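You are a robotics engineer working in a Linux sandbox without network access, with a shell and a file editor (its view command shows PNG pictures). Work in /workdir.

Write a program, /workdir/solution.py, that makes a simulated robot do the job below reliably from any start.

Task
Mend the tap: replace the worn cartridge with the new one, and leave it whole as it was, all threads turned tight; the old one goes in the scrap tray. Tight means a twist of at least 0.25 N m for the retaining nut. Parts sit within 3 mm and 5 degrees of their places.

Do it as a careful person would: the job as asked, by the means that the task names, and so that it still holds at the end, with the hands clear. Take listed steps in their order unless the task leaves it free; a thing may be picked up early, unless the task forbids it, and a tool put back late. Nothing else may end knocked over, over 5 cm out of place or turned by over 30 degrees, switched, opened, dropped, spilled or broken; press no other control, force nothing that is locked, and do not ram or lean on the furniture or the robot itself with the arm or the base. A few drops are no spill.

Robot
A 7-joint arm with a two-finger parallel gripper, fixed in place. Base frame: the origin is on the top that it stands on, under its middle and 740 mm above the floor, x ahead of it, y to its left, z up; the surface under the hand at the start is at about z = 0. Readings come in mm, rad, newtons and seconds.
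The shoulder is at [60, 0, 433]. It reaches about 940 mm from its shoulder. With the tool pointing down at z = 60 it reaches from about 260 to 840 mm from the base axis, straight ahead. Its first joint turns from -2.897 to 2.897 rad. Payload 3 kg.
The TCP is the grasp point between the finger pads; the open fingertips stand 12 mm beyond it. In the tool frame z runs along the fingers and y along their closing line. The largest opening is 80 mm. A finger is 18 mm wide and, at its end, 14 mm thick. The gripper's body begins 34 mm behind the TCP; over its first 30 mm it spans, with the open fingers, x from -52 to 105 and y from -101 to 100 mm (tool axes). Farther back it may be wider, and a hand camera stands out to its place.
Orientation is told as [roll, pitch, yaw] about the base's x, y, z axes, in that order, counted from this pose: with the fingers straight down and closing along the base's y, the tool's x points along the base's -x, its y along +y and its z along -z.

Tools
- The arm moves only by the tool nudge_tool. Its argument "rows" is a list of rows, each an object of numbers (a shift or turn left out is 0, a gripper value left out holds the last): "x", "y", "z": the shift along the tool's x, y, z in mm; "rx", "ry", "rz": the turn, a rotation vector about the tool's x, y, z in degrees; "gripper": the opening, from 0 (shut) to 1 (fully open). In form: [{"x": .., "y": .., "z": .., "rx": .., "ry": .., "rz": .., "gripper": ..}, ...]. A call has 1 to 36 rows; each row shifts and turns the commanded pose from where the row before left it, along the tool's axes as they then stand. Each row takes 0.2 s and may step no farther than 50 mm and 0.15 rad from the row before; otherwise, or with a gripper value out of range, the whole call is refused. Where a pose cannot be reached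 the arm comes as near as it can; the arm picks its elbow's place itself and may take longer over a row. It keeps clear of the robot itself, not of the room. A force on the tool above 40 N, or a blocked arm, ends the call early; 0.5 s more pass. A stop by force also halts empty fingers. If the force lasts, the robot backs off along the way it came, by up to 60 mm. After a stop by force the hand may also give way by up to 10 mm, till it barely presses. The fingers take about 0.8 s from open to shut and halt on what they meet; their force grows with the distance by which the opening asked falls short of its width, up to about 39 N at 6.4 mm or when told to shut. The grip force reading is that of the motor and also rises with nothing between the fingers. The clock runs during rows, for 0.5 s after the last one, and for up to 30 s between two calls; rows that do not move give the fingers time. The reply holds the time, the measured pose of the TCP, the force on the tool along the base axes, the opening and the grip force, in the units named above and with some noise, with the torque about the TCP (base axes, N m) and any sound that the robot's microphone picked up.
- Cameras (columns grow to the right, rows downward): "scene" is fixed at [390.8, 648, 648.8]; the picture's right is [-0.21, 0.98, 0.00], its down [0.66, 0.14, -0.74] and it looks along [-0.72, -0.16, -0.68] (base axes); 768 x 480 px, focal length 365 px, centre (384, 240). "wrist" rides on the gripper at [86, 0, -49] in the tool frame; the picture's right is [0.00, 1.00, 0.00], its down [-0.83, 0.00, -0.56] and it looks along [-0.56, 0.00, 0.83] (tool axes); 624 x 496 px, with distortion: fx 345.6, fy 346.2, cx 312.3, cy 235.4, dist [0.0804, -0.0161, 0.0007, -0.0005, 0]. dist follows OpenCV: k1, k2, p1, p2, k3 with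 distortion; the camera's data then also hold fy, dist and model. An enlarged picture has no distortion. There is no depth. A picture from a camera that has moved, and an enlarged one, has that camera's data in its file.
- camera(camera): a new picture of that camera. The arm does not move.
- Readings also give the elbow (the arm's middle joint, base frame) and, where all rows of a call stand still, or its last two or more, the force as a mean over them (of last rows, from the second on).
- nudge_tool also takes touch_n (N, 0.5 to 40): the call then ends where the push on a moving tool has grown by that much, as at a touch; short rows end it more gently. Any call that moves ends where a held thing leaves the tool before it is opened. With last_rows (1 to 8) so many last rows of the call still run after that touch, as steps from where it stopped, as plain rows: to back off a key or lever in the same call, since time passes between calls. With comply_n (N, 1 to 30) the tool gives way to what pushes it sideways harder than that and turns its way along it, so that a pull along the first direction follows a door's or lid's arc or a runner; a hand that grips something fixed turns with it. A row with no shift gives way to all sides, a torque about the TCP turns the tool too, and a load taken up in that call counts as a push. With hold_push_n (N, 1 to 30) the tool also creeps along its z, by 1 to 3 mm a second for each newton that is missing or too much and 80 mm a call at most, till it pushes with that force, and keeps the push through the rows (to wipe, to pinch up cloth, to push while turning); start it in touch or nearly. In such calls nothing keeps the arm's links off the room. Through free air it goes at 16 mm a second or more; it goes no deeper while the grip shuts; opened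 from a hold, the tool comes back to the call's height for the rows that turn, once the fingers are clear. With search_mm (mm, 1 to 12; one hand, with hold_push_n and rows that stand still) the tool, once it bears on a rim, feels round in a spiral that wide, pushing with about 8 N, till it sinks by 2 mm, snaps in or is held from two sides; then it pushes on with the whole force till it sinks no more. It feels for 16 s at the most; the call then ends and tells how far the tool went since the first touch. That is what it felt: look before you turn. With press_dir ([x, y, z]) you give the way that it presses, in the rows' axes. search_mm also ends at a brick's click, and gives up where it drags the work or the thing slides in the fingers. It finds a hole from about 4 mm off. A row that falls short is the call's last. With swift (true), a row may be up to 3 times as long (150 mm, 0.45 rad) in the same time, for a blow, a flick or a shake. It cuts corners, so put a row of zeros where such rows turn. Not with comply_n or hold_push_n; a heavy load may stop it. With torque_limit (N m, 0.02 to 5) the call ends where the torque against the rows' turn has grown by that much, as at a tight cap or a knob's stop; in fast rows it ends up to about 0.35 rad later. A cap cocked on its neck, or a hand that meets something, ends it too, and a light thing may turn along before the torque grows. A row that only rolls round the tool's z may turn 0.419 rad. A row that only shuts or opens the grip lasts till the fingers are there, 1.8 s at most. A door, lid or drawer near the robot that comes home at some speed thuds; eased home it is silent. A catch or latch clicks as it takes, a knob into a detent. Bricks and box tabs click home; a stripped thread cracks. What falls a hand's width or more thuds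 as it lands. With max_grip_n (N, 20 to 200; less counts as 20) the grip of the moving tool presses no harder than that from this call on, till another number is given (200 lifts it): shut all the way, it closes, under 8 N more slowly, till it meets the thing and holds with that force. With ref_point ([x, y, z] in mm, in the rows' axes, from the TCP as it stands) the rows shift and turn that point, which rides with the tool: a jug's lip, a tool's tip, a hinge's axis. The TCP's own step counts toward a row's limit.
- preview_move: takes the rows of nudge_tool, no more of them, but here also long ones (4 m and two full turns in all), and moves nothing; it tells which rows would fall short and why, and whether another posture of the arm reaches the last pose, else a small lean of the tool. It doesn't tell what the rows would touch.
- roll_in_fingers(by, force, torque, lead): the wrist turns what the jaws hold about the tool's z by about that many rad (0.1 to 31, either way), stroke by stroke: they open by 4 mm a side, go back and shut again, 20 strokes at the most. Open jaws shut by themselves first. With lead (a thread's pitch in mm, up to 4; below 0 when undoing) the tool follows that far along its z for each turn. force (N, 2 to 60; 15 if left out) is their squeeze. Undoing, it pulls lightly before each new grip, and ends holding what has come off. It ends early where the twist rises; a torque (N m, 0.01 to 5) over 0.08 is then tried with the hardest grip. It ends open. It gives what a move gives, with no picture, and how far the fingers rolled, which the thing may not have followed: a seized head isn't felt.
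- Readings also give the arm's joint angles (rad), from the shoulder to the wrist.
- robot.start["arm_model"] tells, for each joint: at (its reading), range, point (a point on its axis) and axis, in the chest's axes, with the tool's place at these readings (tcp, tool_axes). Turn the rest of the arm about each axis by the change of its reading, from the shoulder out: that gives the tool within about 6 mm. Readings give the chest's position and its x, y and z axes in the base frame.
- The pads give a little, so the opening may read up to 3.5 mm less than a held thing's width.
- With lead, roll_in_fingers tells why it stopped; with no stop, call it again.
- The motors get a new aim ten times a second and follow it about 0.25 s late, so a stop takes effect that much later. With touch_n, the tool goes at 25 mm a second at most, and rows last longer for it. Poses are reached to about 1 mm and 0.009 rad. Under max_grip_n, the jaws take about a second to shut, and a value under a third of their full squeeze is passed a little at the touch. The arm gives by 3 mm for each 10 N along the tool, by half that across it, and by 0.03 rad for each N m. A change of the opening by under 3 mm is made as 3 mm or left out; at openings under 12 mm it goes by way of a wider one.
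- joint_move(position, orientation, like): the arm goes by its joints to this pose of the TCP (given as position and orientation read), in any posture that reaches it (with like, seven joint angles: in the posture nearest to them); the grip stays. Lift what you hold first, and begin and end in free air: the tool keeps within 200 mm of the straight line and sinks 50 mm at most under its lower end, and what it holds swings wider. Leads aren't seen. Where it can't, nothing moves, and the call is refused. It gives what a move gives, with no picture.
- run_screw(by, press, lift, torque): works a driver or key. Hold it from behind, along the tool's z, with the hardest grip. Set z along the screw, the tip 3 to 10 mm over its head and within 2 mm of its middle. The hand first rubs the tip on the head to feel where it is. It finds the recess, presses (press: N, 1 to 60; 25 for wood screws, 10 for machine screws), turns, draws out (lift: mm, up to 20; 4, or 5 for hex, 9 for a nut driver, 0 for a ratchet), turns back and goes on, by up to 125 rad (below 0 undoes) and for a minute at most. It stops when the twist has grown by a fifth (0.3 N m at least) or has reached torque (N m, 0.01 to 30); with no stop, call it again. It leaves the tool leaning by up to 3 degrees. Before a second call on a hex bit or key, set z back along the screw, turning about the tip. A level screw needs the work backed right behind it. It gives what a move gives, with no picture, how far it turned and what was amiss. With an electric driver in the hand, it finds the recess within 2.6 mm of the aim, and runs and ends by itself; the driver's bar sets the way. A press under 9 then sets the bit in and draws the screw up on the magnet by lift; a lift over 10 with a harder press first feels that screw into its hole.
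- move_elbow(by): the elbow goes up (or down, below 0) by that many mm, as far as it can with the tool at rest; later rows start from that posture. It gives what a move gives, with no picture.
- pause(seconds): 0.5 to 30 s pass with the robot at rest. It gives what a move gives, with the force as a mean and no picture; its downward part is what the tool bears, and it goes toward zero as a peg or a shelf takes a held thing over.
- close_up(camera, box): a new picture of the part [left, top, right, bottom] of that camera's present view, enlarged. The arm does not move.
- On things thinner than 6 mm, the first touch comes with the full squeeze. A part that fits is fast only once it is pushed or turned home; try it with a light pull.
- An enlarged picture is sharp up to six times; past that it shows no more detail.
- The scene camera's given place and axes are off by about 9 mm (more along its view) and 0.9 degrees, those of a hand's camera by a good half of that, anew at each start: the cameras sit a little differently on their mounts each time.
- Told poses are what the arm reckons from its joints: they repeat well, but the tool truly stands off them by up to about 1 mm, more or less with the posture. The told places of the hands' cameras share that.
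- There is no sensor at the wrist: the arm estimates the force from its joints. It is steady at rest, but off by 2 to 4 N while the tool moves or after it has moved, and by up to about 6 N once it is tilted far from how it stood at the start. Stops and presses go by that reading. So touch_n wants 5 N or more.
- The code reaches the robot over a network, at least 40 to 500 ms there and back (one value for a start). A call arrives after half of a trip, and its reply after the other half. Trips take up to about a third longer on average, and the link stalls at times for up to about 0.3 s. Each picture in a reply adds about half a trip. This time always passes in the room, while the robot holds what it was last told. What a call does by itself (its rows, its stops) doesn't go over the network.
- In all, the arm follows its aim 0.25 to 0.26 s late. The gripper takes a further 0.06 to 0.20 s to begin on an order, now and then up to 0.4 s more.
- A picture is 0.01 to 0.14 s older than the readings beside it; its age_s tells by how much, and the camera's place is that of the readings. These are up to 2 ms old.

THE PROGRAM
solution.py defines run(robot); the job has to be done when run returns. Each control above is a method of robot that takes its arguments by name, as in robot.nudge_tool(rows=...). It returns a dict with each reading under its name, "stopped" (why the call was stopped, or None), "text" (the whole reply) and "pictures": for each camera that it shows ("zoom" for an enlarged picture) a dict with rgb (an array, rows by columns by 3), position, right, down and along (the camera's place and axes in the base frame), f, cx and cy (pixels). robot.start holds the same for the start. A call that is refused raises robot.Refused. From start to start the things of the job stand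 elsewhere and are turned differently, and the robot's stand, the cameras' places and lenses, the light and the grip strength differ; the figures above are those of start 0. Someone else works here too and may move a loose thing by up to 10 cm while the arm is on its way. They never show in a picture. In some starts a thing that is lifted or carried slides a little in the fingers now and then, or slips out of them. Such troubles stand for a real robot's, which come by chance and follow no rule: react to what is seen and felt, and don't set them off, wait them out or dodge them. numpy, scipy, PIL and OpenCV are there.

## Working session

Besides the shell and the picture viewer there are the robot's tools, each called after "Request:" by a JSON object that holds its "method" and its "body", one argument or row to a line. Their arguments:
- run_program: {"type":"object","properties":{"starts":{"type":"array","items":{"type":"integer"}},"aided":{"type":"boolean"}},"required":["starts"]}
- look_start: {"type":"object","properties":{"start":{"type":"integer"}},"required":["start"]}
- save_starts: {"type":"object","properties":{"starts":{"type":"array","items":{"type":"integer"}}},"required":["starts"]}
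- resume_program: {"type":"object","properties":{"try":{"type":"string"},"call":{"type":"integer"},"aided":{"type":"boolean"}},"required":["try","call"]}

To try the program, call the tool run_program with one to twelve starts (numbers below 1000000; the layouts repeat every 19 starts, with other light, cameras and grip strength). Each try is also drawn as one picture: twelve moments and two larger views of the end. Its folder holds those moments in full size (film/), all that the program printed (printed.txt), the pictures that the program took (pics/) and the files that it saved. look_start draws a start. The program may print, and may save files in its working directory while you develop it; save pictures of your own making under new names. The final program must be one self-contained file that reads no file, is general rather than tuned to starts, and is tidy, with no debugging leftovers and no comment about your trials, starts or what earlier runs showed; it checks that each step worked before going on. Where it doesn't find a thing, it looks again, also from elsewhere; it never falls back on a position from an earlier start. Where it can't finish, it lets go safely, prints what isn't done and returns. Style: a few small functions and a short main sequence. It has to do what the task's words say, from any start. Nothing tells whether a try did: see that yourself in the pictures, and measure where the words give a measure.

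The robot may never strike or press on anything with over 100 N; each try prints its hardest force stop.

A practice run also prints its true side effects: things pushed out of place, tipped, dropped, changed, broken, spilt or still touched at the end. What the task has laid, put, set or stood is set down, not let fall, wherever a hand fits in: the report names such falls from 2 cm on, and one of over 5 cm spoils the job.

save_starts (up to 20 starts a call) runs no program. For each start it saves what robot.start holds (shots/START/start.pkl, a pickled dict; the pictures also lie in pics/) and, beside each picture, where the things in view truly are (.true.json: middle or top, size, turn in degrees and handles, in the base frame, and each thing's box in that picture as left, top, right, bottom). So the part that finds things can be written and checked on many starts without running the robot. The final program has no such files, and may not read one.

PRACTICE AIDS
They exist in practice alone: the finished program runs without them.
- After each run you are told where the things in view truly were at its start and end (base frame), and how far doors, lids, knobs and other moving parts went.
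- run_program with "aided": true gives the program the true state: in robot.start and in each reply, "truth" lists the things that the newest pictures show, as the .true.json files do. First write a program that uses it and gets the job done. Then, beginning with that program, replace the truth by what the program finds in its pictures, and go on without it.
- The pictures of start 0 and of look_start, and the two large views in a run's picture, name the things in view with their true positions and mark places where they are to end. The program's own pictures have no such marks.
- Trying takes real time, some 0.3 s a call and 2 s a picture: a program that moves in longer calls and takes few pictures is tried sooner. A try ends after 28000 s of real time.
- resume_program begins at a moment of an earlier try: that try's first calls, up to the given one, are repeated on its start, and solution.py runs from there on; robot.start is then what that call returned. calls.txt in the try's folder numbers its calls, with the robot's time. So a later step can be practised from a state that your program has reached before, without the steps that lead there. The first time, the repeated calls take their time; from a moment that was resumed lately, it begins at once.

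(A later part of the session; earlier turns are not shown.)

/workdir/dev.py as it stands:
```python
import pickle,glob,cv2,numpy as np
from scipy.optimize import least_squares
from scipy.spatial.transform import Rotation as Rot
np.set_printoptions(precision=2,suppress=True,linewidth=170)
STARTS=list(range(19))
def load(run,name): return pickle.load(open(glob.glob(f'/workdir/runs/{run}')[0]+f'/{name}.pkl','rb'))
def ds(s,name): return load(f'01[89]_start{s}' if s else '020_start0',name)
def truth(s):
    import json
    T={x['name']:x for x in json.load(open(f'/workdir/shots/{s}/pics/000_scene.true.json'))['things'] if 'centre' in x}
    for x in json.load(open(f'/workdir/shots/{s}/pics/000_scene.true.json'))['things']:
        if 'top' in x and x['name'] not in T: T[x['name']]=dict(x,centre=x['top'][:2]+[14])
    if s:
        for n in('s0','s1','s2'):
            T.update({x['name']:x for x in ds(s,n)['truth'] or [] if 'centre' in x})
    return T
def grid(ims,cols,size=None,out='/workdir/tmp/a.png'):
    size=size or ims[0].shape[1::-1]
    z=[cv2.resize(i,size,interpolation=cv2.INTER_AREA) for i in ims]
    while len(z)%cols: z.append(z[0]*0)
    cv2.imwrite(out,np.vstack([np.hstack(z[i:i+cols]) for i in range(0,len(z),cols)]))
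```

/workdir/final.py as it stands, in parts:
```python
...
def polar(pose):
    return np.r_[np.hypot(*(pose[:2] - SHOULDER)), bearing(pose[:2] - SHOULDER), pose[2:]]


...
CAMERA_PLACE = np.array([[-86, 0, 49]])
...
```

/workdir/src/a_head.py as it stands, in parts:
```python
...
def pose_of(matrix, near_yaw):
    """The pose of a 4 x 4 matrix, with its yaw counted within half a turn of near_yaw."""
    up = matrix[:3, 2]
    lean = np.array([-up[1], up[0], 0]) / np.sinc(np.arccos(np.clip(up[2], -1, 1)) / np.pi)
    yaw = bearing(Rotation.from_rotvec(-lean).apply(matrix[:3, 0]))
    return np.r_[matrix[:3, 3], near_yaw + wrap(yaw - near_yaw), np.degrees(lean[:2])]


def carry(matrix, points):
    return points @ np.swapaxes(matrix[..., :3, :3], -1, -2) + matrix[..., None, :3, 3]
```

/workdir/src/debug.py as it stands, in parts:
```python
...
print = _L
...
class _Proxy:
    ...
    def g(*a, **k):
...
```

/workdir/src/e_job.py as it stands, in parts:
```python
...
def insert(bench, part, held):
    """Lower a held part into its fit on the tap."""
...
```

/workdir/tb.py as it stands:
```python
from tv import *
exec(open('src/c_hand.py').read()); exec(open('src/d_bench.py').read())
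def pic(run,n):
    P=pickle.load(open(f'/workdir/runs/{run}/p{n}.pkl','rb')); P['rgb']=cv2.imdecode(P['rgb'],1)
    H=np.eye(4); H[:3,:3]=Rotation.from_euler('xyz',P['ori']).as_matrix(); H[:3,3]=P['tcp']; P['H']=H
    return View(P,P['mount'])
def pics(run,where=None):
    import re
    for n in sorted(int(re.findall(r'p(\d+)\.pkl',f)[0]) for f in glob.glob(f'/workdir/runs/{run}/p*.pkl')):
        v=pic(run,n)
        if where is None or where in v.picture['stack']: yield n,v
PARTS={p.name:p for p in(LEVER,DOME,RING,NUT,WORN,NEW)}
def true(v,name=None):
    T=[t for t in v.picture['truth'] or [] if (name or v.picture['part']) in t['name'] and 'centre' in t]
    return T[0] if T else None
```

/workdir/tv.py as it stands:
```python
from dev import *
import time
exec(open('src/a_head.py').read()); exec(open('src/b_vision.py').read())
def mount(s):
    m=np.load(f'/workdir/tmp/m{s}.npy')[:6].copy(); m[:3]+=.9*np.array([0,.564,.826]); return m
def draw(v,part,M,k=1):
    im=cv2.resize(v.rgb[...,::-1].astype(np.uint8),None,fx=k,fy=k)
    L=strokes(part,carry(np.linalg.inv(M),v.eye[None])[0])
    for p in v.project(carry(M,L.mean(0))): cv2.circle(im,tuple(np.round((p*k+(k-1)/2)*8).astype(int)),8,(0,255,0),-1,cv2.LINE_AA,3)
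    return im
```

```bash
cd /workdir; cat > t11.py <<'E'
from tb import *
for r in ('021_start19','021_start28','022_start42'):
    print(r)
    for n,v in list(pics(r))[::2]:
        H=v.picture['H']; P=v.picture
        C=np.array([P[a] for a in('right','down','along')])
        off=np.array(P['position'])-carry(H,CAMERA_PLACE)[0]
        print(n,pose_of(H,0)[:4].round(),'az',polar(pose_of(H,0))[1].round(),'off base',off,'axes in hand',(C@H[:3,:3])[2].round(3), P['stack'][1], {k:P[k] for k in P if 'age' in k})
print(P.keys())
E
python3 t11.py; python3 -c "
import pickle,numpy as np
s=pickle.load(open('/workdir/shots/0/start.pkl','rb'))
print({k:v for k,v in s['pictures']['wrist'].items() if k!='rgb'}); print(s['position'],s['orientation']); print(s['arm_model'])
"
```

```text
021_start19
2 [147. 339. 390.  76.] az 76.0 off base [-0.65  1.11 -1.5 ] axes in hand [ 0.56 -0.   -0.83] search_tap {'age_s': 0.027}
6 [113. 355. 330. 126.] az 82.0 off base [-0.76  1.34 -1.46] axes in hand [ 0.56  0.   -0.83] calibrate {'age_s': 0.026}
10 [ 82. 405. 301.  36.] az 87.0 off base [-0.48  0.85 -1.84] axes in hand [ 0.56  0.   -0.83] calibrate {'age_s': 0.025}
14 [112. 359. 204.  82.] az 82.0 off base [-1.03  0.97 -1.17] axes in hand [ 0.56 -0.   -0.83] calibrate {'age_s': 0.042}
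18 [  80.  411.  299. -144.] az 87.0 off base [-0.15  0.81 -1.73] axes in hand [ 0.56 -0.   -0.83] calibrate {'age_s': 0.053}
23 [ 118.  366.  205. -109.] az 81.0 off base [-0.84  1.27 -1.57] axes in hand [ 0.56  0.   -0.83] calibrate {'age_s': 0.035}
29 [ 29. 348. 391. 104.] az 95.0 off base [-0.1   1.07 -1.67] axes in hand [ 0.56  0.   -0.83] survey {'age_s': 0.023}
35 [114. 362. 201.   0.] az 82.0 off base [-0.8   0.27 -1.8 ] axes in hand [ 0.56 -0.   -0.83] grasp {'age_s': 0.045}
42 [112. 360. 235.   0.] az 82.0 off base [-0.7   1.01 -1.7 ] axes in hand [ 0.56 -0.   -0.83] measure_held {'age_s': 0.027}
52 [113. 362. 173. 127.] az 82.0 off base [-0.71  0.71 -1.13] axes in hand [ 0.56  0.   -0.83] grasp {'age_s': 0.052}
59 [113. 361. 236. 127.] az 82.0 off base [-0.77  1.28 -1.74] axes in hand [ 0.56  0.   -0.83] measure_held {'age_s': 0.045}
69 [113. 361. 170. 127.] az 82.0 off base [-0.55  1.02 -1.47] axes in hand [ 0.56  0.   -0.83] grasp {'age_s': 0.029}
76 [114. 362. 235. 127.] az 82.0 off base [-0.67  0.95 -1.77] axes in hand [ 0.56 -0.   -0.83] measure_held {'age_s': 0.041}
87 [113. 361. 162.  37.] az 82.0 off base [-0.75  0.93 -1.63] axes in hand [ 0.56 -0.   -0.83] grasp {'age_s': 0.044}
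137 [ 114.  360.  235. -143.] az 82.0 off base [-0.29  0.95 -1.54] axes in hand [ 0.56  0.   -0.83] measure_held {'age_s': 0.024}
151 [114. 361. 191. 127.] az 82.0 off base [-1.17  1.02 -1.53] axes in hand [ 0.56  0.   -0.83] grasp {'age_s': 0.022}
158 [113. 361. 236. 127.] az 82.0 off base [-0.57  0.87 -1.9 ] axes in hand [ 0.56  0.   -0.83] measure_held {'age_s': 0.047}
170 [  3. 500. 236.  96.] az 96.0 off base [-0.42  0.96 -1.47] axes in hand [ 0.56  0.   -0.83] locate {'age_s': 0.031}
177 [  -6.  546.   99. -155.] az 97.0 off base [-0.87  1.01 -1.17] axes in hand [ 0.56  0.   -0.83] grasp {'age_s': 0.052}
183 [  -5.  546.  234. -155.] az 97.0 off base [-0.95  1.13 -1.87] axes in hand [ 0.56  0.   -0.83] measure_held {'age_s': 0.037}
193 [114. 361. 233. 163.] az 82.0 off base [-0.88  1.09 -1.83] axes in hand [ 0.56 -0.   -0.83] measure_held {'age_s': 0.032}
211 [111. 360. 233. 163.] az 82.0 off base [-0.53  1.08 -1.54] axes in hand [ 0.56  0.   -0.83] measure_held {'age_s': 0.042}
021_start28
2 [363. 174. 389.  30.] az 30.0 off base [-1.21  0.47 -0.6 ] axes in hand [ 0.56 -0.   -0.83] search_tap {'age_s': 0.035}
6 [373. 204. 329.  78.] az 33.0 off base [-1.17  0.43 -1.33] axes in hand [ 0.56 -0.   -0.83] calibrate {'age_s': 0.041}
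10 [386. 268. 301. -12.] az 39.0 off base [-1.29  0.01 -1.92] axes in hand [ 0.56 -0.   -0.83] calibrate {'age_s': 0.027}
14 [369. 204. 205.  34.] az 33.0 off base [-1.42  0.41 -1.26] axes in hand [ 0.56 -0.   -0.83] calibrate {'age_s': 0.039}
18 [386. 271. 300. 168.] az 40.0 off base [-1.24 -0.58 -1.23] axes in hand [ 0.56 -0.   -0.83] calibrate {'age_s': 0.049}
22 [ 370.  215.  205. -157.] az 35.0 off base [-1.26  0.12 -1.5 ] axes in hand [ 0.56  0.   -0.83] calibrate {'age_s': 0.054}
27 [254. 290. 392.  56.] az 56.0 off base [-1.17 -0.19 -1.73] axes in hand [ 0.56 -0.   -0.83] survey {'age_s': 0.049}
33 [369. 209. 200. -45.] az 34.0 off base [-1.13  0.28 -1.91] axes in hand [ 0.56 -0.   -0.82] grasp {'age_s': 0.053}
40 [368. 209. 236. -45.] az 34.0 off base [-1.16  0.15 -1.91] axes in hand [ 0.56 -0.   -0.83] measure_held {'age_s': 0.035}
50 [370. 209. 174.  79.] az 34.0 off base [-1.06  0.27 -2.07] axes in hand [ 0.56 -0.   -0.83] grasp {'age_s': 0.045}
57 [368. 209. 236.  79.] az 34.0 off base [-1.42 -0.04 -1.9 ] axes in hand [ 0.56  0.   -0.83] measure_held {'age_s': 0.056}
67 [369. 209. 170.  79.] az 34.0 off base [-1.46  0.08 -1.77] axes in hand [ 0.56 -0.   -0.83] grasp {'age_s': 0.034}
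74 [369. 209. 235.  79.] az 34.0 off base [-0.99  0.09 -1.81] axes in hand [ 0.56 -0.   -0.83] measure_held {'age_s': 0.049}
84 [369. 210. 160. -11.] az 34.0 off base [-1.47 -0.14 -1.63] axes in hand [ 0.56 -0.   -0.83] grasp {'age_s': 0.028}
134 [370. 210. 236. 170.] az 34.0 off base [-1.5   0.26 -1.59] axes in hand [ 0.56  0.   -0.83] measure_held {'age_s': 0.041}
148 [369. 209. 191.  79.] az 34.0 off base [-0.98 -0.03 -1.5 ] axes in hand [ 0.56  0.   -0.83] grasp {'age_s': 0.038}
155 [369. 210. 236.  80.] az 34.0 off base [-0.44 -0.78 -1.64] axes in hand [ 0.56 -0.   -0.83] measure_held {'age_s': 0.037}
164 [634. 468. 234.  39.] az 39.0 off base [-1.35 -0.42 -1.74] axes in hand [ 0.56 -0.   -0.83] locate {'age_s': 0.052}
170 [ 686.  514.   99. -141.] az 39.0 off base [-0.94 -0.39 -1.65] axes in hand [ 0.56  0.   -0.83] grasp {'age_s': 0.038}
022_start42
2 [ 224. -309.  390.  -62.] az -62.0 off base [ 1.2  -0.03 -1.5 ] axes in hand [ 0.56  0.   -0.83] search_tap {'age_s': 0.038}
5 [  17. -348.  390.  -97.] az -97.0 off base [ 1.42 -0.09 -1.33] axes in hand [ 0.56  0.   -0.83] search_tap {'age_s': 0.045}
8 [ 372. -158.  387.  -27.] az -27.0 off base [ 0.87 -0.93 -1.27] axes in hand [ 0.56  0.01 -0.83] search_tap {'age_s': 0.05}
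13 [ 475. -144.  250.   20.] az -19.0 off base [ 0.82 -0.1  -1.81] axes in hand [ 0.56  0.   -0.83] calibrate {'age_s': 0.031}
17 [ 409. -161.  230.  -70.] az -25.0 off base [ 1.53 -0.12 -1.83] axes in hand [ 0.56  0.   -0.83] calibrate {'age_s': 0.042}
21 [ 406. -163.  230.   65.] az -25.0 off base [ 1.27  0.01 -1.53] axes in hand [ 0.56  0.   -0.83] calibrate {'age_s': 0.042}
25 [ 391. -102.  251.  110.] az -17.0 off base [ 1.64  0.3  -1.64] axes in hand [ 0.56  0.   -0.83] calibrate {'age_s': 0.054}
30 [ 299. -256.  391.  -47.] az -47.0 off base [ 1.23 -0.23 -1.53] axes in hand [ 0.56  0.   -0.83] survey {'age_s': 0.04}
35 [ 604. -254.  390.  155.] az -25.0 off base [ 0.89  0.03 -1.63] axes in hand [ 0.56  0.   -0.83] survey {'age_s': 0.051}
72 [641. -56. 236.  -6.] az -6.0 off base [ 0.87 -0.17 -1.8 ] axes in hand [ 0.56  0.   -0.83] locate {'age_s': 0.04}
80 [687. -55.  41. -15.] az -5.0 off base [ 1.26 -0.06 -1.65] axes in hand [ 0.56  0.   -0.83] inhand {'age_s': 0.042}
84 [687. -55. 150. -15.] az -5.0 off base [ 1.22  0.03 -1.53] axes in hand [ 0.56  0.   -0.83] inhand {'age_s': 0.026}
88 [ 280. -269.  235.  -15.] az -51.0 off base [ 1.56 -0.   -1.47] axes in hand [ 0.56 -0.   -0.83] inhand {'age_s': 0.036}
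92 [ 280. -269.  233.  -15.] az -51.0 off base [ 1.1  -0.12 -1.46] axes in hand [ 0.56  0.   -0.83] inhand {'age_s': 0.036}
96 [ 279. -270.  236.  -15.] az -51.0 off base [ 0.95  0.02 -1.29] axes in hand [ 0.56  0.   -0.83] inhand {'age_s': 0.026}
100 [ 279. -270.  235.  -15.] az -51.0 off base [ 1.28  0.1  -1.46] axes in hand [ 0.56  0.   -0.83] inhand {'age_s': 0.037}
dict_keys(['position', 'right', 'down', 'along', 'f', 'cx', 'cy', 'age_s', 'rgb', 'n', 'tcp', 'ori', 'gap', 'truth', 'mount', 'stack', 'part', 'H'])
{'position': array([-259.6,  452. ,  461.3]), 'right': array([-5.e-04,  1.e+00, -1.e-04]), 'down': array([8.261e-01, 5.000e-04, 5.636e-01]), 'along': array([ 5.636e-01,  2.000e-04, -8.261e-01]), 'f': 345.6, 'cx': 312.3, 'cy': 235.4, 'fy': 346.2, 'dist': array([ 0.0804, -0.0161,  0.0007, -0.0005,  0.    ]), 'model': 'radial', 'age_s': 0.036}
[-172.9, 452.7, 413.3] [0.0, 0.0, 0.0]
{'at': [1.88408, -0.09529, 0.15917, 2.22669, 0.01728, 1.00985, 2.03278], 'range': [[-2.86234, 2.86234], [-1.72788, 1.72788], [-2.86234, 2.86234], [0.10472, 3.03687], [-2.86234, 2.86234], [-0.57596, 3.12414], [-3.64774, 2.07694]], 'point': [[60.0, 0.0, 0.0], [60.0, 0.0, 0.0], [69.3, -28.6, 314.6], [31.8, 44.5, 322.4], [-134.0, 374.0, 187.6], [-134.0, 374.0, 187.6], [-173.2, 452.7, 80.6]], 'axis': [[0.0, 0.0, 1.0], [-0.9513, -0.3082, 0.0], [0.0293, -0.0906, 0.9955], [-0.8906, -0.4545, -0.0151], [-0.3775, 0.7575, -0.5326], [-0.8949, -0.4463, -0.0005], [0.0008, -0.0005, -1.0]], 'slides': [False, False, False, False, False, False, False], 'tcp': [-173.1, 452.7, -19.4], 'tool_axes': [[-1.0, -0.0007, -0.0008], [-0.0007, 1.0, -0.0005], [0.0008, -0.0005, -1.0]]}
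```

```bash
cd /workdir; sed -n '/ZERO/,/END/p' runs/022_start42/log.txt | cut -c1-110; cat lib1.py | head -120
```

```text
  45.0  ZERO
  45.8  #37 nudge_1  [ 411.3 -163.1  289.1   19.9   -0.3   -0.1] F [0.8, 0.8, 1.1] Tz -0.12 gap 79.9 q3 -0.3  
  46.6  #38 nudge_1  [ 411.3 -163.1  289.1   19.9   -0.3   -0.1] F [0.8, 0.8, 1.2] Tz -0.12 gap 79.9 q3 -0.3  
  47.3  #39 nudge_1  [ 411.3 -163.1  289.1   19.9   -0.3   -0.1] F [0.9, 0.8, 1.1] Tz -0.12 gap 79.9 q3 -0.3  
  48.1  #40 nudge_1  [ 411.3 -163.1  289.1   19.9   -0.3   -0.1] F [0.8, 0.8, 1.2] Tz -0.12 gap 79.9 q3 -0.3  
  48.8  #41 nudge_1  [ 411.3 -163.1  289.1   19.9   -0.3   -0.1] F [0.8, 0.8, 1.2] Tz -0.11 gap 79.9 q3 -0.3  
  48.8  STEPS
  49.8  #42 nudge_2  [ 411.3 -163.1  289.1   19.9   -0.3   -0.1] F [0.8, 0.8, 1.2] Tz -0.11 gap 79.9 q3 -0.3  
  50.8  #43 nudge_2  [ 410.3 -163.2  289.1   19.9   -0.3   -0.1] F [1.0, 1.2, 1.7] Tz -0.16 gap 79.9 q3 -0.3  
  51.7  #44 nudge_2  [ 410.3 -163.2  289.1   19.9   -0.3   -0.1] F [1.1, 1.2, 1.7] Tz -0.16 gap 79.9 q3 -0.3  
  52.7  #45 nudge_2  [ 410.3 -163.2  289.1   19.9   -0.3   -0.1] F [1.0, 1.2, 1.6] Tz -0.16 gap 79.9 q3 -0.3  
  53.6  #46 nudge_2  [ 410.3 -163.1  289.1   19.9   -0.3   -0.1] F [1.0, 1.2, 1.7] Tz -0.17 gap 79.9 q3 -0.3  
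  54.6  #47 nudge_2  [ 410.3 -163.2  289.1   19.9   -0.3   -0.1] F [1.1, 1.2, 1.7] Tz -0.16 gap 79.9 q3 -0.3  
  55.6  #48 nudge_2  [ 410.8 -163.2  289.1   19.9   -0.3   -0.1] F [0.4, 1.3, 0.7] Tz -0.19 gap 79.9 q3 -0.3  
  56.5  #49 nudge_2  [ 410.7 -163.3  289.1   19.9   -0.3   -0.1] F [0.5, 1.3, 0.6] Tz -0.19 gap 79.9 q3 -0.3  
  57.5  #50 nudge_2  [ 410.7 -163.3  289.1   19.9   -0.3   -0.1] F [0.5, 1.3, 0.6] Tz -0.19 gap 79.9 q3 -0.3  
  58.5  #51 nudge_2  [ 410.7 -162.2  289.    19.9   -0.3   -0.1] F [0.5, 0.6, 0.1] Tz -0.18 gap 79.9 q3 -0.3  
  59.4  #52 nudge_2  [ 410.7 -162.2  289.    19.9   -0.3   -0.1] F [0.5, 0.5, 0.2] Tz -0.19 gap 79.9 q3 -0.3  
  60.4  #53 nudge_2  [ 410.9 -161.1  289.    19.9   -0.3   -0.1] F [0.8, 0.6, 0.5] Tz -0.13 gap 79.9 q3 -0.3  
  61.4  #54 nudge_2  [ 410.9 -162.3  289.1   19.9   -0.3   -0.1] F [-0.1, 0.6, -0.1] Tz -0.14 gap 79.9 q3 -0.3
  62.3  #55 nudge_2  [ 410.9 -162.3  289.1   19.9   -0.3   -0.1] F [0.0, 0.7, -0.1] Tz -0.15 gap 79.9 q3 -0.3 
  63.3  #56 nudge_2  [ 410.9 -162.3  289.1   19.9   -0.3   -0.1] F [-0.1, 0.6, -0.2] Tz -0.14 gap 79.9 q3 -0.3
  64.2  #57 nudge_2  [ 410.8 -163.2  288.7   19.9   -0.3   -0.1] F [0.1, 1.0, 1.0] Tz -0.11 gap 79.9 q3 -0.3  
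  64.2  DOWN
  65.2  #58 nudge_2  [ 410.7 -163.3  286.3   19.9   -0.3    0. ] F [0.0, 1.6, 0.6] Tz -0.01 gap 79.9 q3 -0.3  
  66.2  #59 nudge_2  [ 411.  -163.3  284.2   19.9   -0.3    0. ] F [-1.1, 1.0, 1.0] Tz 0.05 gap 79.9 q3 -0.3  
  67.1  #60 nudge_2  [ 411.  -163.6  281.6   19.9   -0.3   -0.1] F [-0.3, 1.0, 0.9] Tz 0.02 gap 79.9 q3 -0.3  
  68.1  #61 nudge_2  [ 410.9 -163.4  278.9   19.9   -0.3   -0.1] F [0.1, 1.5, 0.6] Tz 0.05 gap 79.9 q3 -0.3  
  69.0  #62 nudge_2  [ 411.  -163.4  276.3   19.9   -0.3   -0.1] F [-0.2, 2.1, 1.4] Tz 0.05 gap 79.9 q3 -0.3  
  70.0  #63 nudge_2  [ 411.3 -163.5  273.3   19.9   -0.3   -0.1] F [0.9, 1.2, 0.2] Tz 0.02 gap 79.9 q3 -0.3  
  71.0  #64 nudge_2  [ 411.1 -163.5  271.4   19.9   -0.3   -0.1] F [-0.1, 0.9, 1.5] Tz -0.01 gap 79.9 q3 -0.3 
  71.9  #65 nudge_2  [ 411.2 -163.3  268.    19.9   -0.3   -0.1] F [-0.5, -0.1, 1.8] Tz -0.07 gap 79.9 q3 -0.3
  71.9  DOWNFAST
  72.7  #66 nudge_1  [ 411.5 -163.5  258.1   19.9   -0.3    0. ] F [0.3, 1.2, 0.3] Tz -0.03 gap 79.9 q3 -0.3  
  73.5  #67 nudge_1  [ 411.4 -163.4  248.4   19.9   -0.3   -0.1] F [-0.1, 0.5, 1.2] Tz 0.06 gap 79.9 q3 -0.3  
  74.2  #68 nudge_1  [ 411.2 -163.7  238.1   20.    -0.3    0. ] F [0.5, 1.7, 0.3] Tz 0.03 gap 79.9 q3 -0.3  
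  75.0  #69 nudge_1  [ 411.  -163.6  228.    19.9   -0.3   -0.1] F [-0.1, 0.7, 1.0] Tz -0.02 gap 79.9 q3 -0.3 
  75.0  END
import cv2, numpy as np, pickle, time
from scipy.spatial.transform import Rotation as Rot
np.set_printoptions(precision=2,suppress=True,linewidth=160)
DOWN=np.diag([-1.,1,-1])
def Rz(deg): return Rot.from_euler('z',deg,degrees=True).as_matrix()
def wrap(a): return (a+180)%360-180
def axes(q): return Rot.from_rotvec([q[4],q[5],0],degrees=True).as_matrix()@Rz(q[3])@DOWN
class Arm:
    def __init__(s,robot,yaw=None):
        s.robot=robot; s.truth={}; s.heard=[]
        p=robot.start['position']
        s.aim=np.array([0,0,0,np.degrees(np.arctan2(p[1],p[0]-60))+45 if yaw is None else yaw,0,0.])
        s.take(robot.start); s.aim=s.q.copy()
    def take(s,r):
        if 'position' in r:
            s.r=r; s.p=np.array(r['position'],float); s.R=Rot.from_euler('xyz',r['orientation']).as_matrix()@DOWN
            c=np.cross([0,0,-1],s.R[:,2]); n=np.linalg.norm(c); t=c*(np.degrees(np.arctan2(n,-s.R[2,2]))/n if n>1e-9 else 0)
            F=Rot.from_rotvec(-t,degrees=True).as_matrix()@s.R@DOWN
            s.q=np.r_[s.p,s.aim[3]+wrap(np.degrees(np.arctan2(F[1,0],F[0,0]))-s.aim[3]),t[:2]]
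        for t in r.get('truth',[]) or []:
            if 'centre' in t: s.truth[t['name']]=t
            else: s.truth[t['name']+' top']=t
        return r
    def show(s,tag=''):
        r=s.r
        extra={k:v for k,v in r.items() if not k.startswith('stop') and k not in('mean force','text','time_s','position','orientation','ft_force','torque','finger_gap','gripper_force','joint angles','elbow','chest position','chest axes','pictures','truth','stopped','arm_model',"joints allow a turn about the tool's z of")}
        print(tag,'t',r['time_s'],'q',s.q.round(1),'e',(s.q-s.aim)[:4].round(1),'F',r['ft_force'],'T',r['torque'],'gap',r['finger_gap'],'j',np.array(r['joint angles'])[[0,2,6]].round(1),(r['stopped'] or '')[11:50],extra or '')
    def go(s,p=None,yaw=None,tilt=(0,0),step=45,turn=8,still=0,**kw):
        q0=s.aim; q1=np.r_[q0[:3] if p is None else p,q0[3] if yaw is None else yaw,tilt]; d=q1-q0
        roll=np.abs(np.delete(d,3)).max()<1e-9
        n=max(1,int(np.ceil(max(np.linalg.norm(d[:3])/step,np.linalg.norm(d[3:])/(turn if roll else min(turn,8))))))
        qs=[q0+d*i/n for i in range(n+1)]
        rows=[]
        for a,b in zip(qs,qs[1:]):
            A=axes(a); v=np.r_[A.T@(b-a)[:3],Rot.from_matrix(A.T@axes(b)).as_rotvec(degrees=True)]
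            rows.append({k:float(x) for k,x in zip(['x','y','z','rx','ry','rz'],v) if abs(x)>1e-9} or {'x':0.})
        rows+=[{'x':0.}]*still
        for i in range(0,len(rows),36):
            s.aim=(qs[min(i,n)]+qs[min(i+36,n)])/2
            r=s.take(s.robot.nudge_tool(rows=rows[i:i+36],**kw))
            if r['stopped']: break
        s.aim=q1
        if r['stopped'] and not kw: s.show('STOP'); print(r['stopped'])
        if r['stopped']:
            s.aim=q0+d*((s.q-q0)@d)/(d@d) if "row's line" in r['stopped'] else s.q.copy()
        elif not kw and step>=45 and (np.abs(s.q-s.aim)>[1.6,1.6,2.5,.8,.7,.7]).any():
            s.show('OFF'); s.aim=s.q.copy(); return s.go(q1[:3],q1[3],q1[4:],step=44)
        return r
    def posture(s,p,yaw):
        az=np.arctan2(p[1],p[0]-60); j=s.r['joint angles']
        r=s.take(s.robot.joint_move(position=[float(v) for v in p],orientation=[0,0,float(np.radians(wrap(yaw)))],like=[float(az),0,0,j[3],0,j[5],float(az-np.radians(yaw))])); s.aim=np.r_[p,yaw,0,0]; s.take(r)
    def dz(s,d,step=44,**kw): return s.go(s.aim[:3]+[0,0,d],tilt=s.aim[4:],step=step,**kw)
    def grip(s,mm,still=1,**kw):
        return s.take(s.robot.nudge_tool(rows=[{'gripper':float(mm/80)}]+[{'x':0.}]*still,**kw))
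    def zoom(s,pt,half,name=None):
        c=s.R.T@(np.asarray(pt,float)-s.p)-[86,0,-49]
        v=np.array([c[1],c@[-.826,0,-.564],c@[-.564,0,.826]]); f=345.6; W,H=624,496; cx,cy=312,240
        u=cx+f*v[0]/v[2]; w=cy+f*v[1]/v[2]; h=f*half/v[2]
        box=[max(0,u-h*W/H),max(0,w-h),min(W,u+h*W/H),min(H,w+h)]
        r=s.take(s.robot.close_up(camera='wrist',box=[int(b) for b in box])); P=r['pictures']['zoom']
        if name:
            cv2.imwrite(name+'.png',P['rgb'][...,::-1]); pickle.dump(dict(P,tcp=s.p,R=s.R,truth=r.get('truth')),open(name+'.pkl','wb'))
        return P
def tr(a,*keys):
    for k,t in a.truth.items():
        if 'centre' in t and any(q in k for q in keys): print('    ',k,t['centre'],t['size'],t['yaw'],t['tilt'],t['foot_top_z'])
```

```bash
cd /workdir; grep -n -i "leant\|stopped\|blocked" runs/022_start46/log.txt | cut -c1-260; sed -n 30,60p runs/022_start46/log.txt | cut -c1-170; cat > t12.py <<'E'
import numpy as np
from scipy.optimize import fsolve
# planar Franka: q2, q4(bend), tool down
def fk(q2,b,L):
    u=np.array([np.sin(q2),np.cos(q2)]); n=np.array([np.cos(q2),-np.sin(q2)])
    e=316*u+82.5*n; a=q2+b
    u2=np.array([np.sin(a),np.cos(a)]); n2=np.array([np.cos(a),-np.sin(a)])
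    w=e+384*u2-82.5*n2
    return e+[0,433], w+[88,433-L]
print(fk(-.096,2.227,207))
print('r  z: q2, elbow r')
for z in (130,235,300,330,390):
    print(z,[ (r,)+tuple(np.round((lambda s:(s[0],fk(*s,207)[0][0]))(fsolve(lambda s:fk(*s,207)[1]-[r,z],[0,2.2])),2).tolist()) for r in (290,320,350,380,420,460,500)])
E
python3 t12.py; python3 - <<'E'
import sys; sys.path.insert(0,'/workdir')
from dev import *
for s in range(19):
    T=truth(s); k=[n for n in T if 'lever' in n]
    c=np.array(T[k[0]]['centre'][:2]) if k else None
    n=[x for x in T if 'new' in x]; t=[x for x in T if 'tray' in x]
    def pol(c): c=np.array(c[:2])-[60,0]; return (round(float(np.hypot(*c))), round(float(np.degrees(np.arctan2(c[1],c[0])))))
    d=[x for x in T if 'dome' in x]
    print(s,'tap',pol(T[d[0]]['centre']) if d else None, 'yaw',T[k[0]]['yaw']-90 if k else None,'new',n and pol(T[n[0]]['centre']),'tray',t and pol(T[t[0]]['centre']))
E
```

```text
50:  30.7  #26 nudge_8  [ 385.9 -123.1  387.6  -20.9    0.1    0.5] F [0.3, -1.1, 1.0] Tz -0.06 gap 80.1 q3 0.5 stopped in row 8: the arm was blocked (upper arm on something outside); the commanded pose is now the measured {'the upper arm leant on so': '', 'ha
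  16.0   #15 nudge_12  [ 407.4 -263.2  230.4   52.3    0.1   -0.1] F [0.1, -0.7, -1.4] Tz -0.18 gap 80.1 q3 0.1  
  16.0   #16 pic
  16.0   < find_dots(pic16, [ 407.48 -263.58  176.1 ], 28) = [[ 408.37 -265.37  176.1 ]
 [ 416.09 -265.4   176.1 ]]
  18.0   #17 nudge_6  [ 472.3 -257.7  300.    97.5   -0.     0. ] F [-0.8, -0.8, -0.2] Tz 0.01 gap 80.1 q3 0.1  
  18.0   #18 pic
  18.0   < find_dots(pic18, [ 412.23 -265.38  176.1 ], 28) = [[ 412.08 -261.76  176.1 ]
 [ 419.83 -261.81  176.1 ]]
  19.5   #19 nudge_4  [ 406.7 -192.2  249.3   97.2   -0.1   -0.2] F [0.3, -0.3, 0.1] Tz 0.02 gap 80.1 q3 0.3  
  19.5   #20 pic
  19.5   < find_dots(pic20, [ 415.96 -261.78  176.1 ], 28) = [[ 409.23 -260.73  176.1 ]
 [ 416.94 -260.8   176.1 ]]
  21.2   #21 nudge_5  [ 412.4 -260.8  205.   132.4    0.1    0.3] F [0.2, -1.0, -1.0] Tz -0.07 gap 80.1 q3 0.2  
  21.2   #22 pic
  21.2   < find_dots(pic22, [ 413.08 -260.77  176.1 ], 28) = [[ 410.55 -262.38  176.1 ]
 [ 418.11 -262.45  176.1 ]]
  21.2  < calibrate = [ 410.83 -262.76    0.    -89.89    0.      0.  ]
  22.2  #23 nudge_1  [ 412.5 -260.8  235.1  132.2    0.1    0.3] F [0.4, -0.8, -0.4] Tz -0.12 gap 80.1 q3 0.2  
  27.6  #24 nudge_24  [ 240.6 -299.3  389.4  -59.1   -0.3    0. ] F [0.3, -1.0, -0.9] Tz 0.0 gap 80.1 q3 0.3  
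  27.6  #25 pic
  30.7  #26 nudge_8  [ 385.9 -123.1  387.6  -20.9    0.1    0.5] F [0.3, -1.1, 1.0] Tz -0.06 gap 80.1 q3 0.5 stopped in row 8: the arm was blocked (upper arm on something
  32.2  #27 move_e0 {'by': 150} [ 385.8 -123.1  387.3  -20.9    0.1    0.5] F [0.9, -0.2, 1.2] Tz -0.05 gap 80.1 q3 0.1  {'out of reach, approached ': 'row 1', 'hardest p
  33.1  #28 nudge_2  [398.4 -89.3 389.8 -14.9  -0.1   0.3] F [0.0, -0.7, -0.9] Tz -0.05 gap 80.1 q3 0.1  {'hardest press of base, tr': '58 N'}
  33.1  #29 pic
  37.9  #30 nudge_20  [ 540.5 -360.3  389.9  143.2    0.5   -0.2] F [0.2, -0.9, 0.0] Tz -0.04 gap 80.1 q3 -0.3  {'hardest press of base, tr': '58 N'}
  37.9  #31 pic
  42.1  #32 nudge_17  [ 410.9 -263.2  289.1    7.9   -0.6    0. ] F [0.3, -0.1, 0.0] Tz 0.02 gap 80.1 q3 -0.4  {'hardest press of base, tr': '58 N'}
  42.1  ZERO
  42.9  #33 nudge_1  [ 411.1 -263.3  289.1    8.2   -0.6    0. ] F [0.0, 0.1, -0.1] Tz 0.01 gap 80.1 q3 -0.4  {'hardest press of base, tr': '58 N'}
  43.7  #34 nudge_1  [ 411.1 -263.3  289.1    8.2   -0.6    0. ] F [0.0, 0.0, -0.2] Tz 0.01 gap 80.1 q3 -0.4  {'hardest press of base, tr': '58 N'}
  44.5  #35 nudge_1  [ 411.1 -263.3  289.2    8.2   -0.6    0. ] F [-0.1, 0.0, -0.1] Tz 0.01 gap 80.1 q3 -0.4  {'hardest press of base, tr': '58 N'}
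(array([ 51.8307065 , 755.45283045]), array([508.97221492, 414.30069009]))
r  z: q2, elbow r
130 [(290, 0.2, 145.05), (320, 0.23, 152.73), (350, 0.26, 161.72), (380, 0.3, 171.63), (420, 0.35, 185.85), (460, 0.41, 200.86), (500, 0.47, 216.41)]
235 [(290, -0.35, -31.11), (320, -0.25, 0.92), (350, -0.17, 29.14), (380, -0.09, 54.71), (420, 0.01, 85.89), (460, 0.1, 114.73), (500, 0.19, 141.91)]
300 [(290, -0.62, -115.22), (320, -0.49, -76.09), (350, -0.38, -40.91), (380, -0.28, -8.87), (420, -0.16, 30.07), (460, -0.05, 65.74), (500, 0.05, 98.98)]
330 [(290, -0.7, -141.58), (320, -0.57, -102.31), (350, -0.46, -66.15), (380, -0.36, -32.72), (420, -0.23, 8.33), (460, -0.11, 46.17), (500, -0.0, 81.53)]
390 [(290, -0.82, -174.42), (320, -0.69, -137.9), (350, -0.57, -102.59), (380, -0.47, -68.77), (420, -0.34, -26.0), (460, -0.21, 14.33), (500, -0.09, 52.57)]
0 tap (364, 81) yaw 0.0 new (549, 97) tray (736, 88)
1 tap (387, 27) yaw -45.0 new (758, 41) tray (612, 31)
2 tap (400, -41) yaw -90.0 new (635, -17) tray (537, -29)
3 tap (600, 50) yaw -225.0 new (314, 46) tray (482, 39)
4 tap (387, -25) yaw -90.0 new (627, -5) tray (480, -8)
5 tap (410, -31) yaw -90.0 new (657, -23) tray (560, -14)
6 tap (325, 32) yaw -45.0 new (470, 52) tray (508, 36)
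7 tap (340, 24) yaw -45.0 new (304, 41) tray (484, 36)
8 tap (438, -37) yaw -90.0 new (587, -36) tray (497, -18)
9 tap (375, 34) yaw -45.0 new (812, 39) tray (590, 50)
10 tap (335, -64) yaw -135.0 new (527, -64) tray (581, -44)
11 tap (368, 42) yaw -45.0 new (750, 49) tray (592, 48)
12 tap (361, 17) yaw -45.0 new (653, 23) tray (449, 39)
13 tap (368, 42) yaw -45.0 new (803, 48) tray (613, 41)
14 tap (341, 24) yaw -45.0 new (514, 52) tray (534, 26)
15 tap (650, 68) yaw -225.0 new (361, 92) tray (465, 73)
16 tap (368, -18) yaw -90.0 new (759, -8) tray (561, -2)
17 tap (392, 67) yaw 0.0 new (536, 67) tray (512, 84)
18 tap (618, 60) yaw -225.0 new (315, 56) tray (477, 49)
```

Request:
{"method": "look_start", "body": {
  "start": 46
}}

```text
time_s: 0.0
position: [365.3, -319.2, 354.5]
orientation: [0.002, 0.002, 0.0]
ft_force: [0.0, 0.0, 0.0]
torque: [0.0, 0.0, 0.0]
finger_gap: 80.1
gripper_force: 0.0
joint angles: [-0.789, -0.211, -0.017, 2.52, -0.005, 0.834, -0.803]
elbow: [69.1, -10.9, 758.9]
chest position: [-0.1, 0.0, 433.2]
chest axes: [[1.0, -0.0002, 0.0], [0.0002, 1.0, 0.0], [0.0, 0.0, 1.0]]
pictures: runs/023_start46/pics/000_scene.png, runs/023_start46/pics/000_wrist.png
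```

View /workdir/runs/022_start46/film.png

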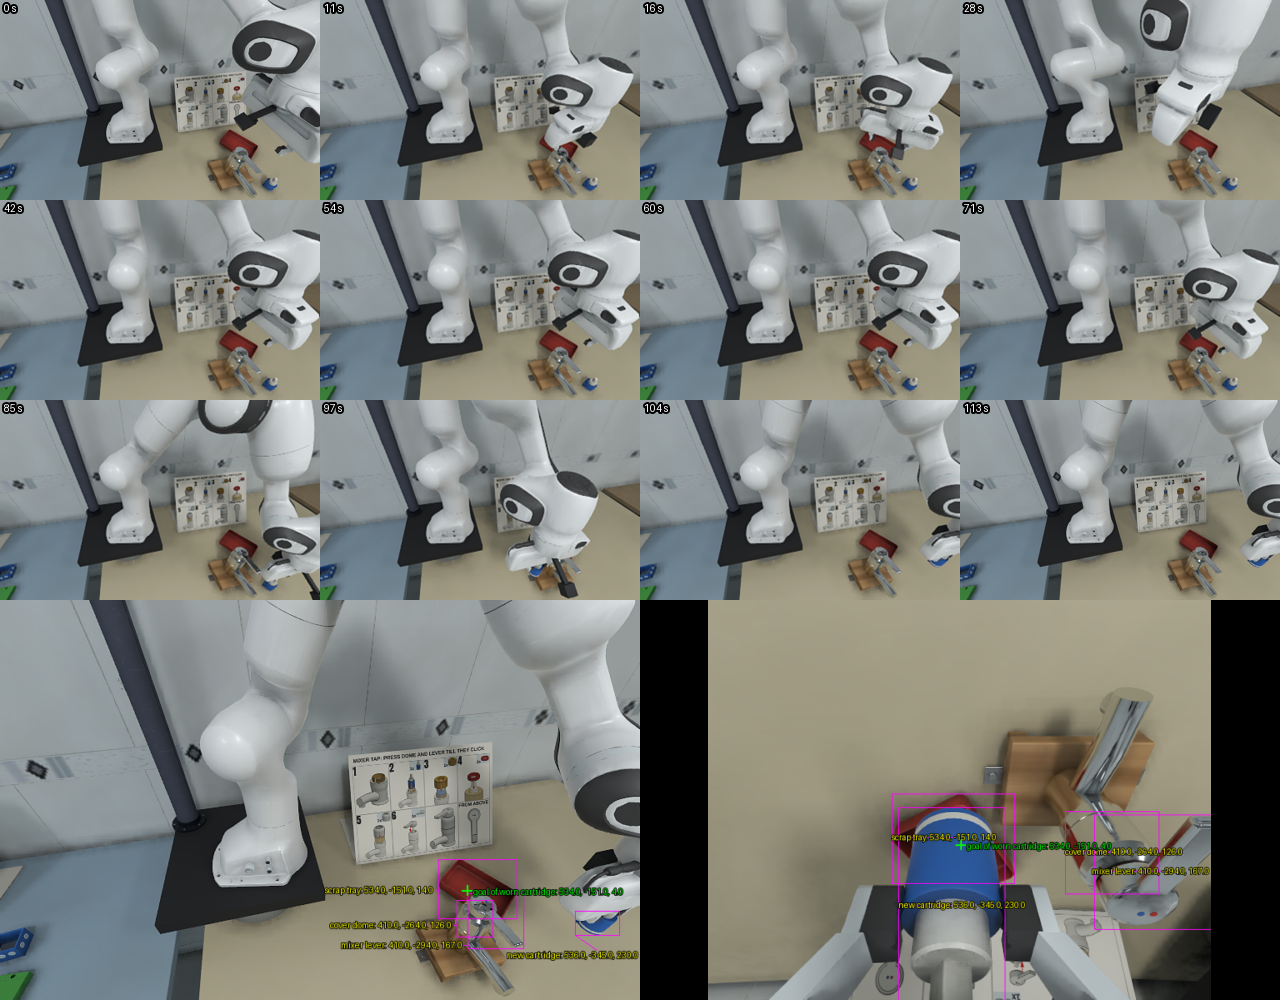

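```bash
cd /workdir; python3 - <<'E'
from dev import *
def pol(c): c=np.array(c[:2])-[60,0]; return (round(float(np.hypot(*c))), round(float(np.degrees(np.arctan2(c[1],c[0])))))
for s in range(19):
    T=truth(s); d=[x for x in T if 'dome' in x][0]
    S=pickle.load(open(f'shots/{s}/start.pkl','rb')); P=S['pictures']['scene']
    e,a=P['position'],P['along']; g=e-a*e[2]/a[2]
    print(s,'tap',pol(T[d]['centre']),'look',pol(g),'d',round(np.linalg.norm(g[:2]-T[d]['centre'][:2])),'tcp',pol(S['position']),S['position'][2], 'q',np.round(S['joint angles'],1), 'cam',pol(e),round(e[2]))
E
```

```text
0 tap (364, 81) look (615, 126) d 438 tcp (509, 117) 413.3 q [ 1.9 -0.1  0.2  2.2  0.   1.   2. ] cam (728, 63) 649
1 tap (387, 27) look (188, 144) d 502 tcp (514, 43) 352.1 q [0.7 0.  0.  2.3 0.  0.9 0.7] cam (517, -72) 808
2 tap (400, -41) look (1007, -21) d 646 tcp (421, -26) 353.3 q [ 0.2 -0.3 -0.6  2.6 -0.3  0.8 -0.3] cam (499, -90) 650
3 tap (600, 50) look (559, 26) d 248 tcp (426, 3) 389.6 q [ 0.  -0.3  0.   2.5  0.   0.9  0.1] cam (603, 55) 805
4 tap (387, -25) look (384, -20) d 32 tcp (452, -45) 371.5 q [-0.8 -0.2 -0.   2.5 -0.   0.9 -0.8] cam (494, -91) 647
5 tap (410, -31) look (479, 9) d 312 tcp (468, -70) 341.0 q [-1.2 -0.1 -0.   2.5  0.   0.8 -1.2] cam (726, -62) 649
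6 tap (325, 32) look (526, 84) d 415 tcp (499, 69) 328.3 q [ 1.2 -0.   0.   2.4  0.   0.8  1.2] cam (602, 56) 805
7 tap (340, 24) look (1274, -15) d 1034 tcp (421, 2) 399.3 q [ 0.  -0.3  0.   2.5  0.   1.   0. ] cam (499, -90) 810
8 tap (438, -37) look (59, -9) d 388 tcp (434, -80) 332.5 q [-1.4 -0.2 -0.   2.6 -0.   0.8 -1.4] cam (724, -62) 649
9 tap (375, 34) look (879, 15) d 538 tcp (527, 69) 398.2 q [ 1.2 -0.   0.   2.2  0.   1.   1.2] cam (520, -71) 809
10 tap (335, -64) look (391, -86) d 151 tcp (486, -85) 346.1 q [-1.5 -0.1 -0.   2.4  0.   0.8 -1.5] cam (727, -63) 646
11 tap (368, 42) look (525, 33) d 171 tcp (470, 83) 334.1 q [ 1.4 -0.1  0.1  2.5  0.   0.8  1.4] cam (730, 62) 806
12 tap (361, 17) look (1398, 3) d 1051 tcp (436, 37) 434.2 q [ 0.8 -0.3 -0.1  2.4 -0.   1.1  0.7] cam (496, -90) 811
13 tap (368, 42) look (677, 10) d 410 tcp (452, 4) 392.1 q [ 0.  -0.2  0.   2.4  0.   0.9  0.1] cam (523, 71) 807
14 tap (341, 24) look (306, 75) d 282 tcp (534, 73) 423.6 q [ 1.3 -0.   0.   2.1  0.   1.   1.3] cam (726, 62) 647
15 tap (650, 68) look (255, 65) d 396 tcp (371, 46) 366.7 q [ 0.8 -0.5  0.1  2.7  0.   0.9  0.8] cam (663, 76) 647
16 tap (368, -18) look (133, -45) d 257 tcp (406, -53) 405.2 q [-0.9 -0.4 -0.   2.6 -0.   1.  -0.9] cam (725, -62) 648
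17 tap (392, 67) look (358, 34) d 217 tcp (503, 26) 363.2 q [ 0.4 -0.   0.   2.3  0.   0.9  0.5] cam (644, 91) 807
18 tap (618, 60) look (551, 83) d 246 tcp (429, 69) 405.4 q [ 1.2 -0.3  0.   2.5  0.   1.   1.2] cam (603, 56) 646
```

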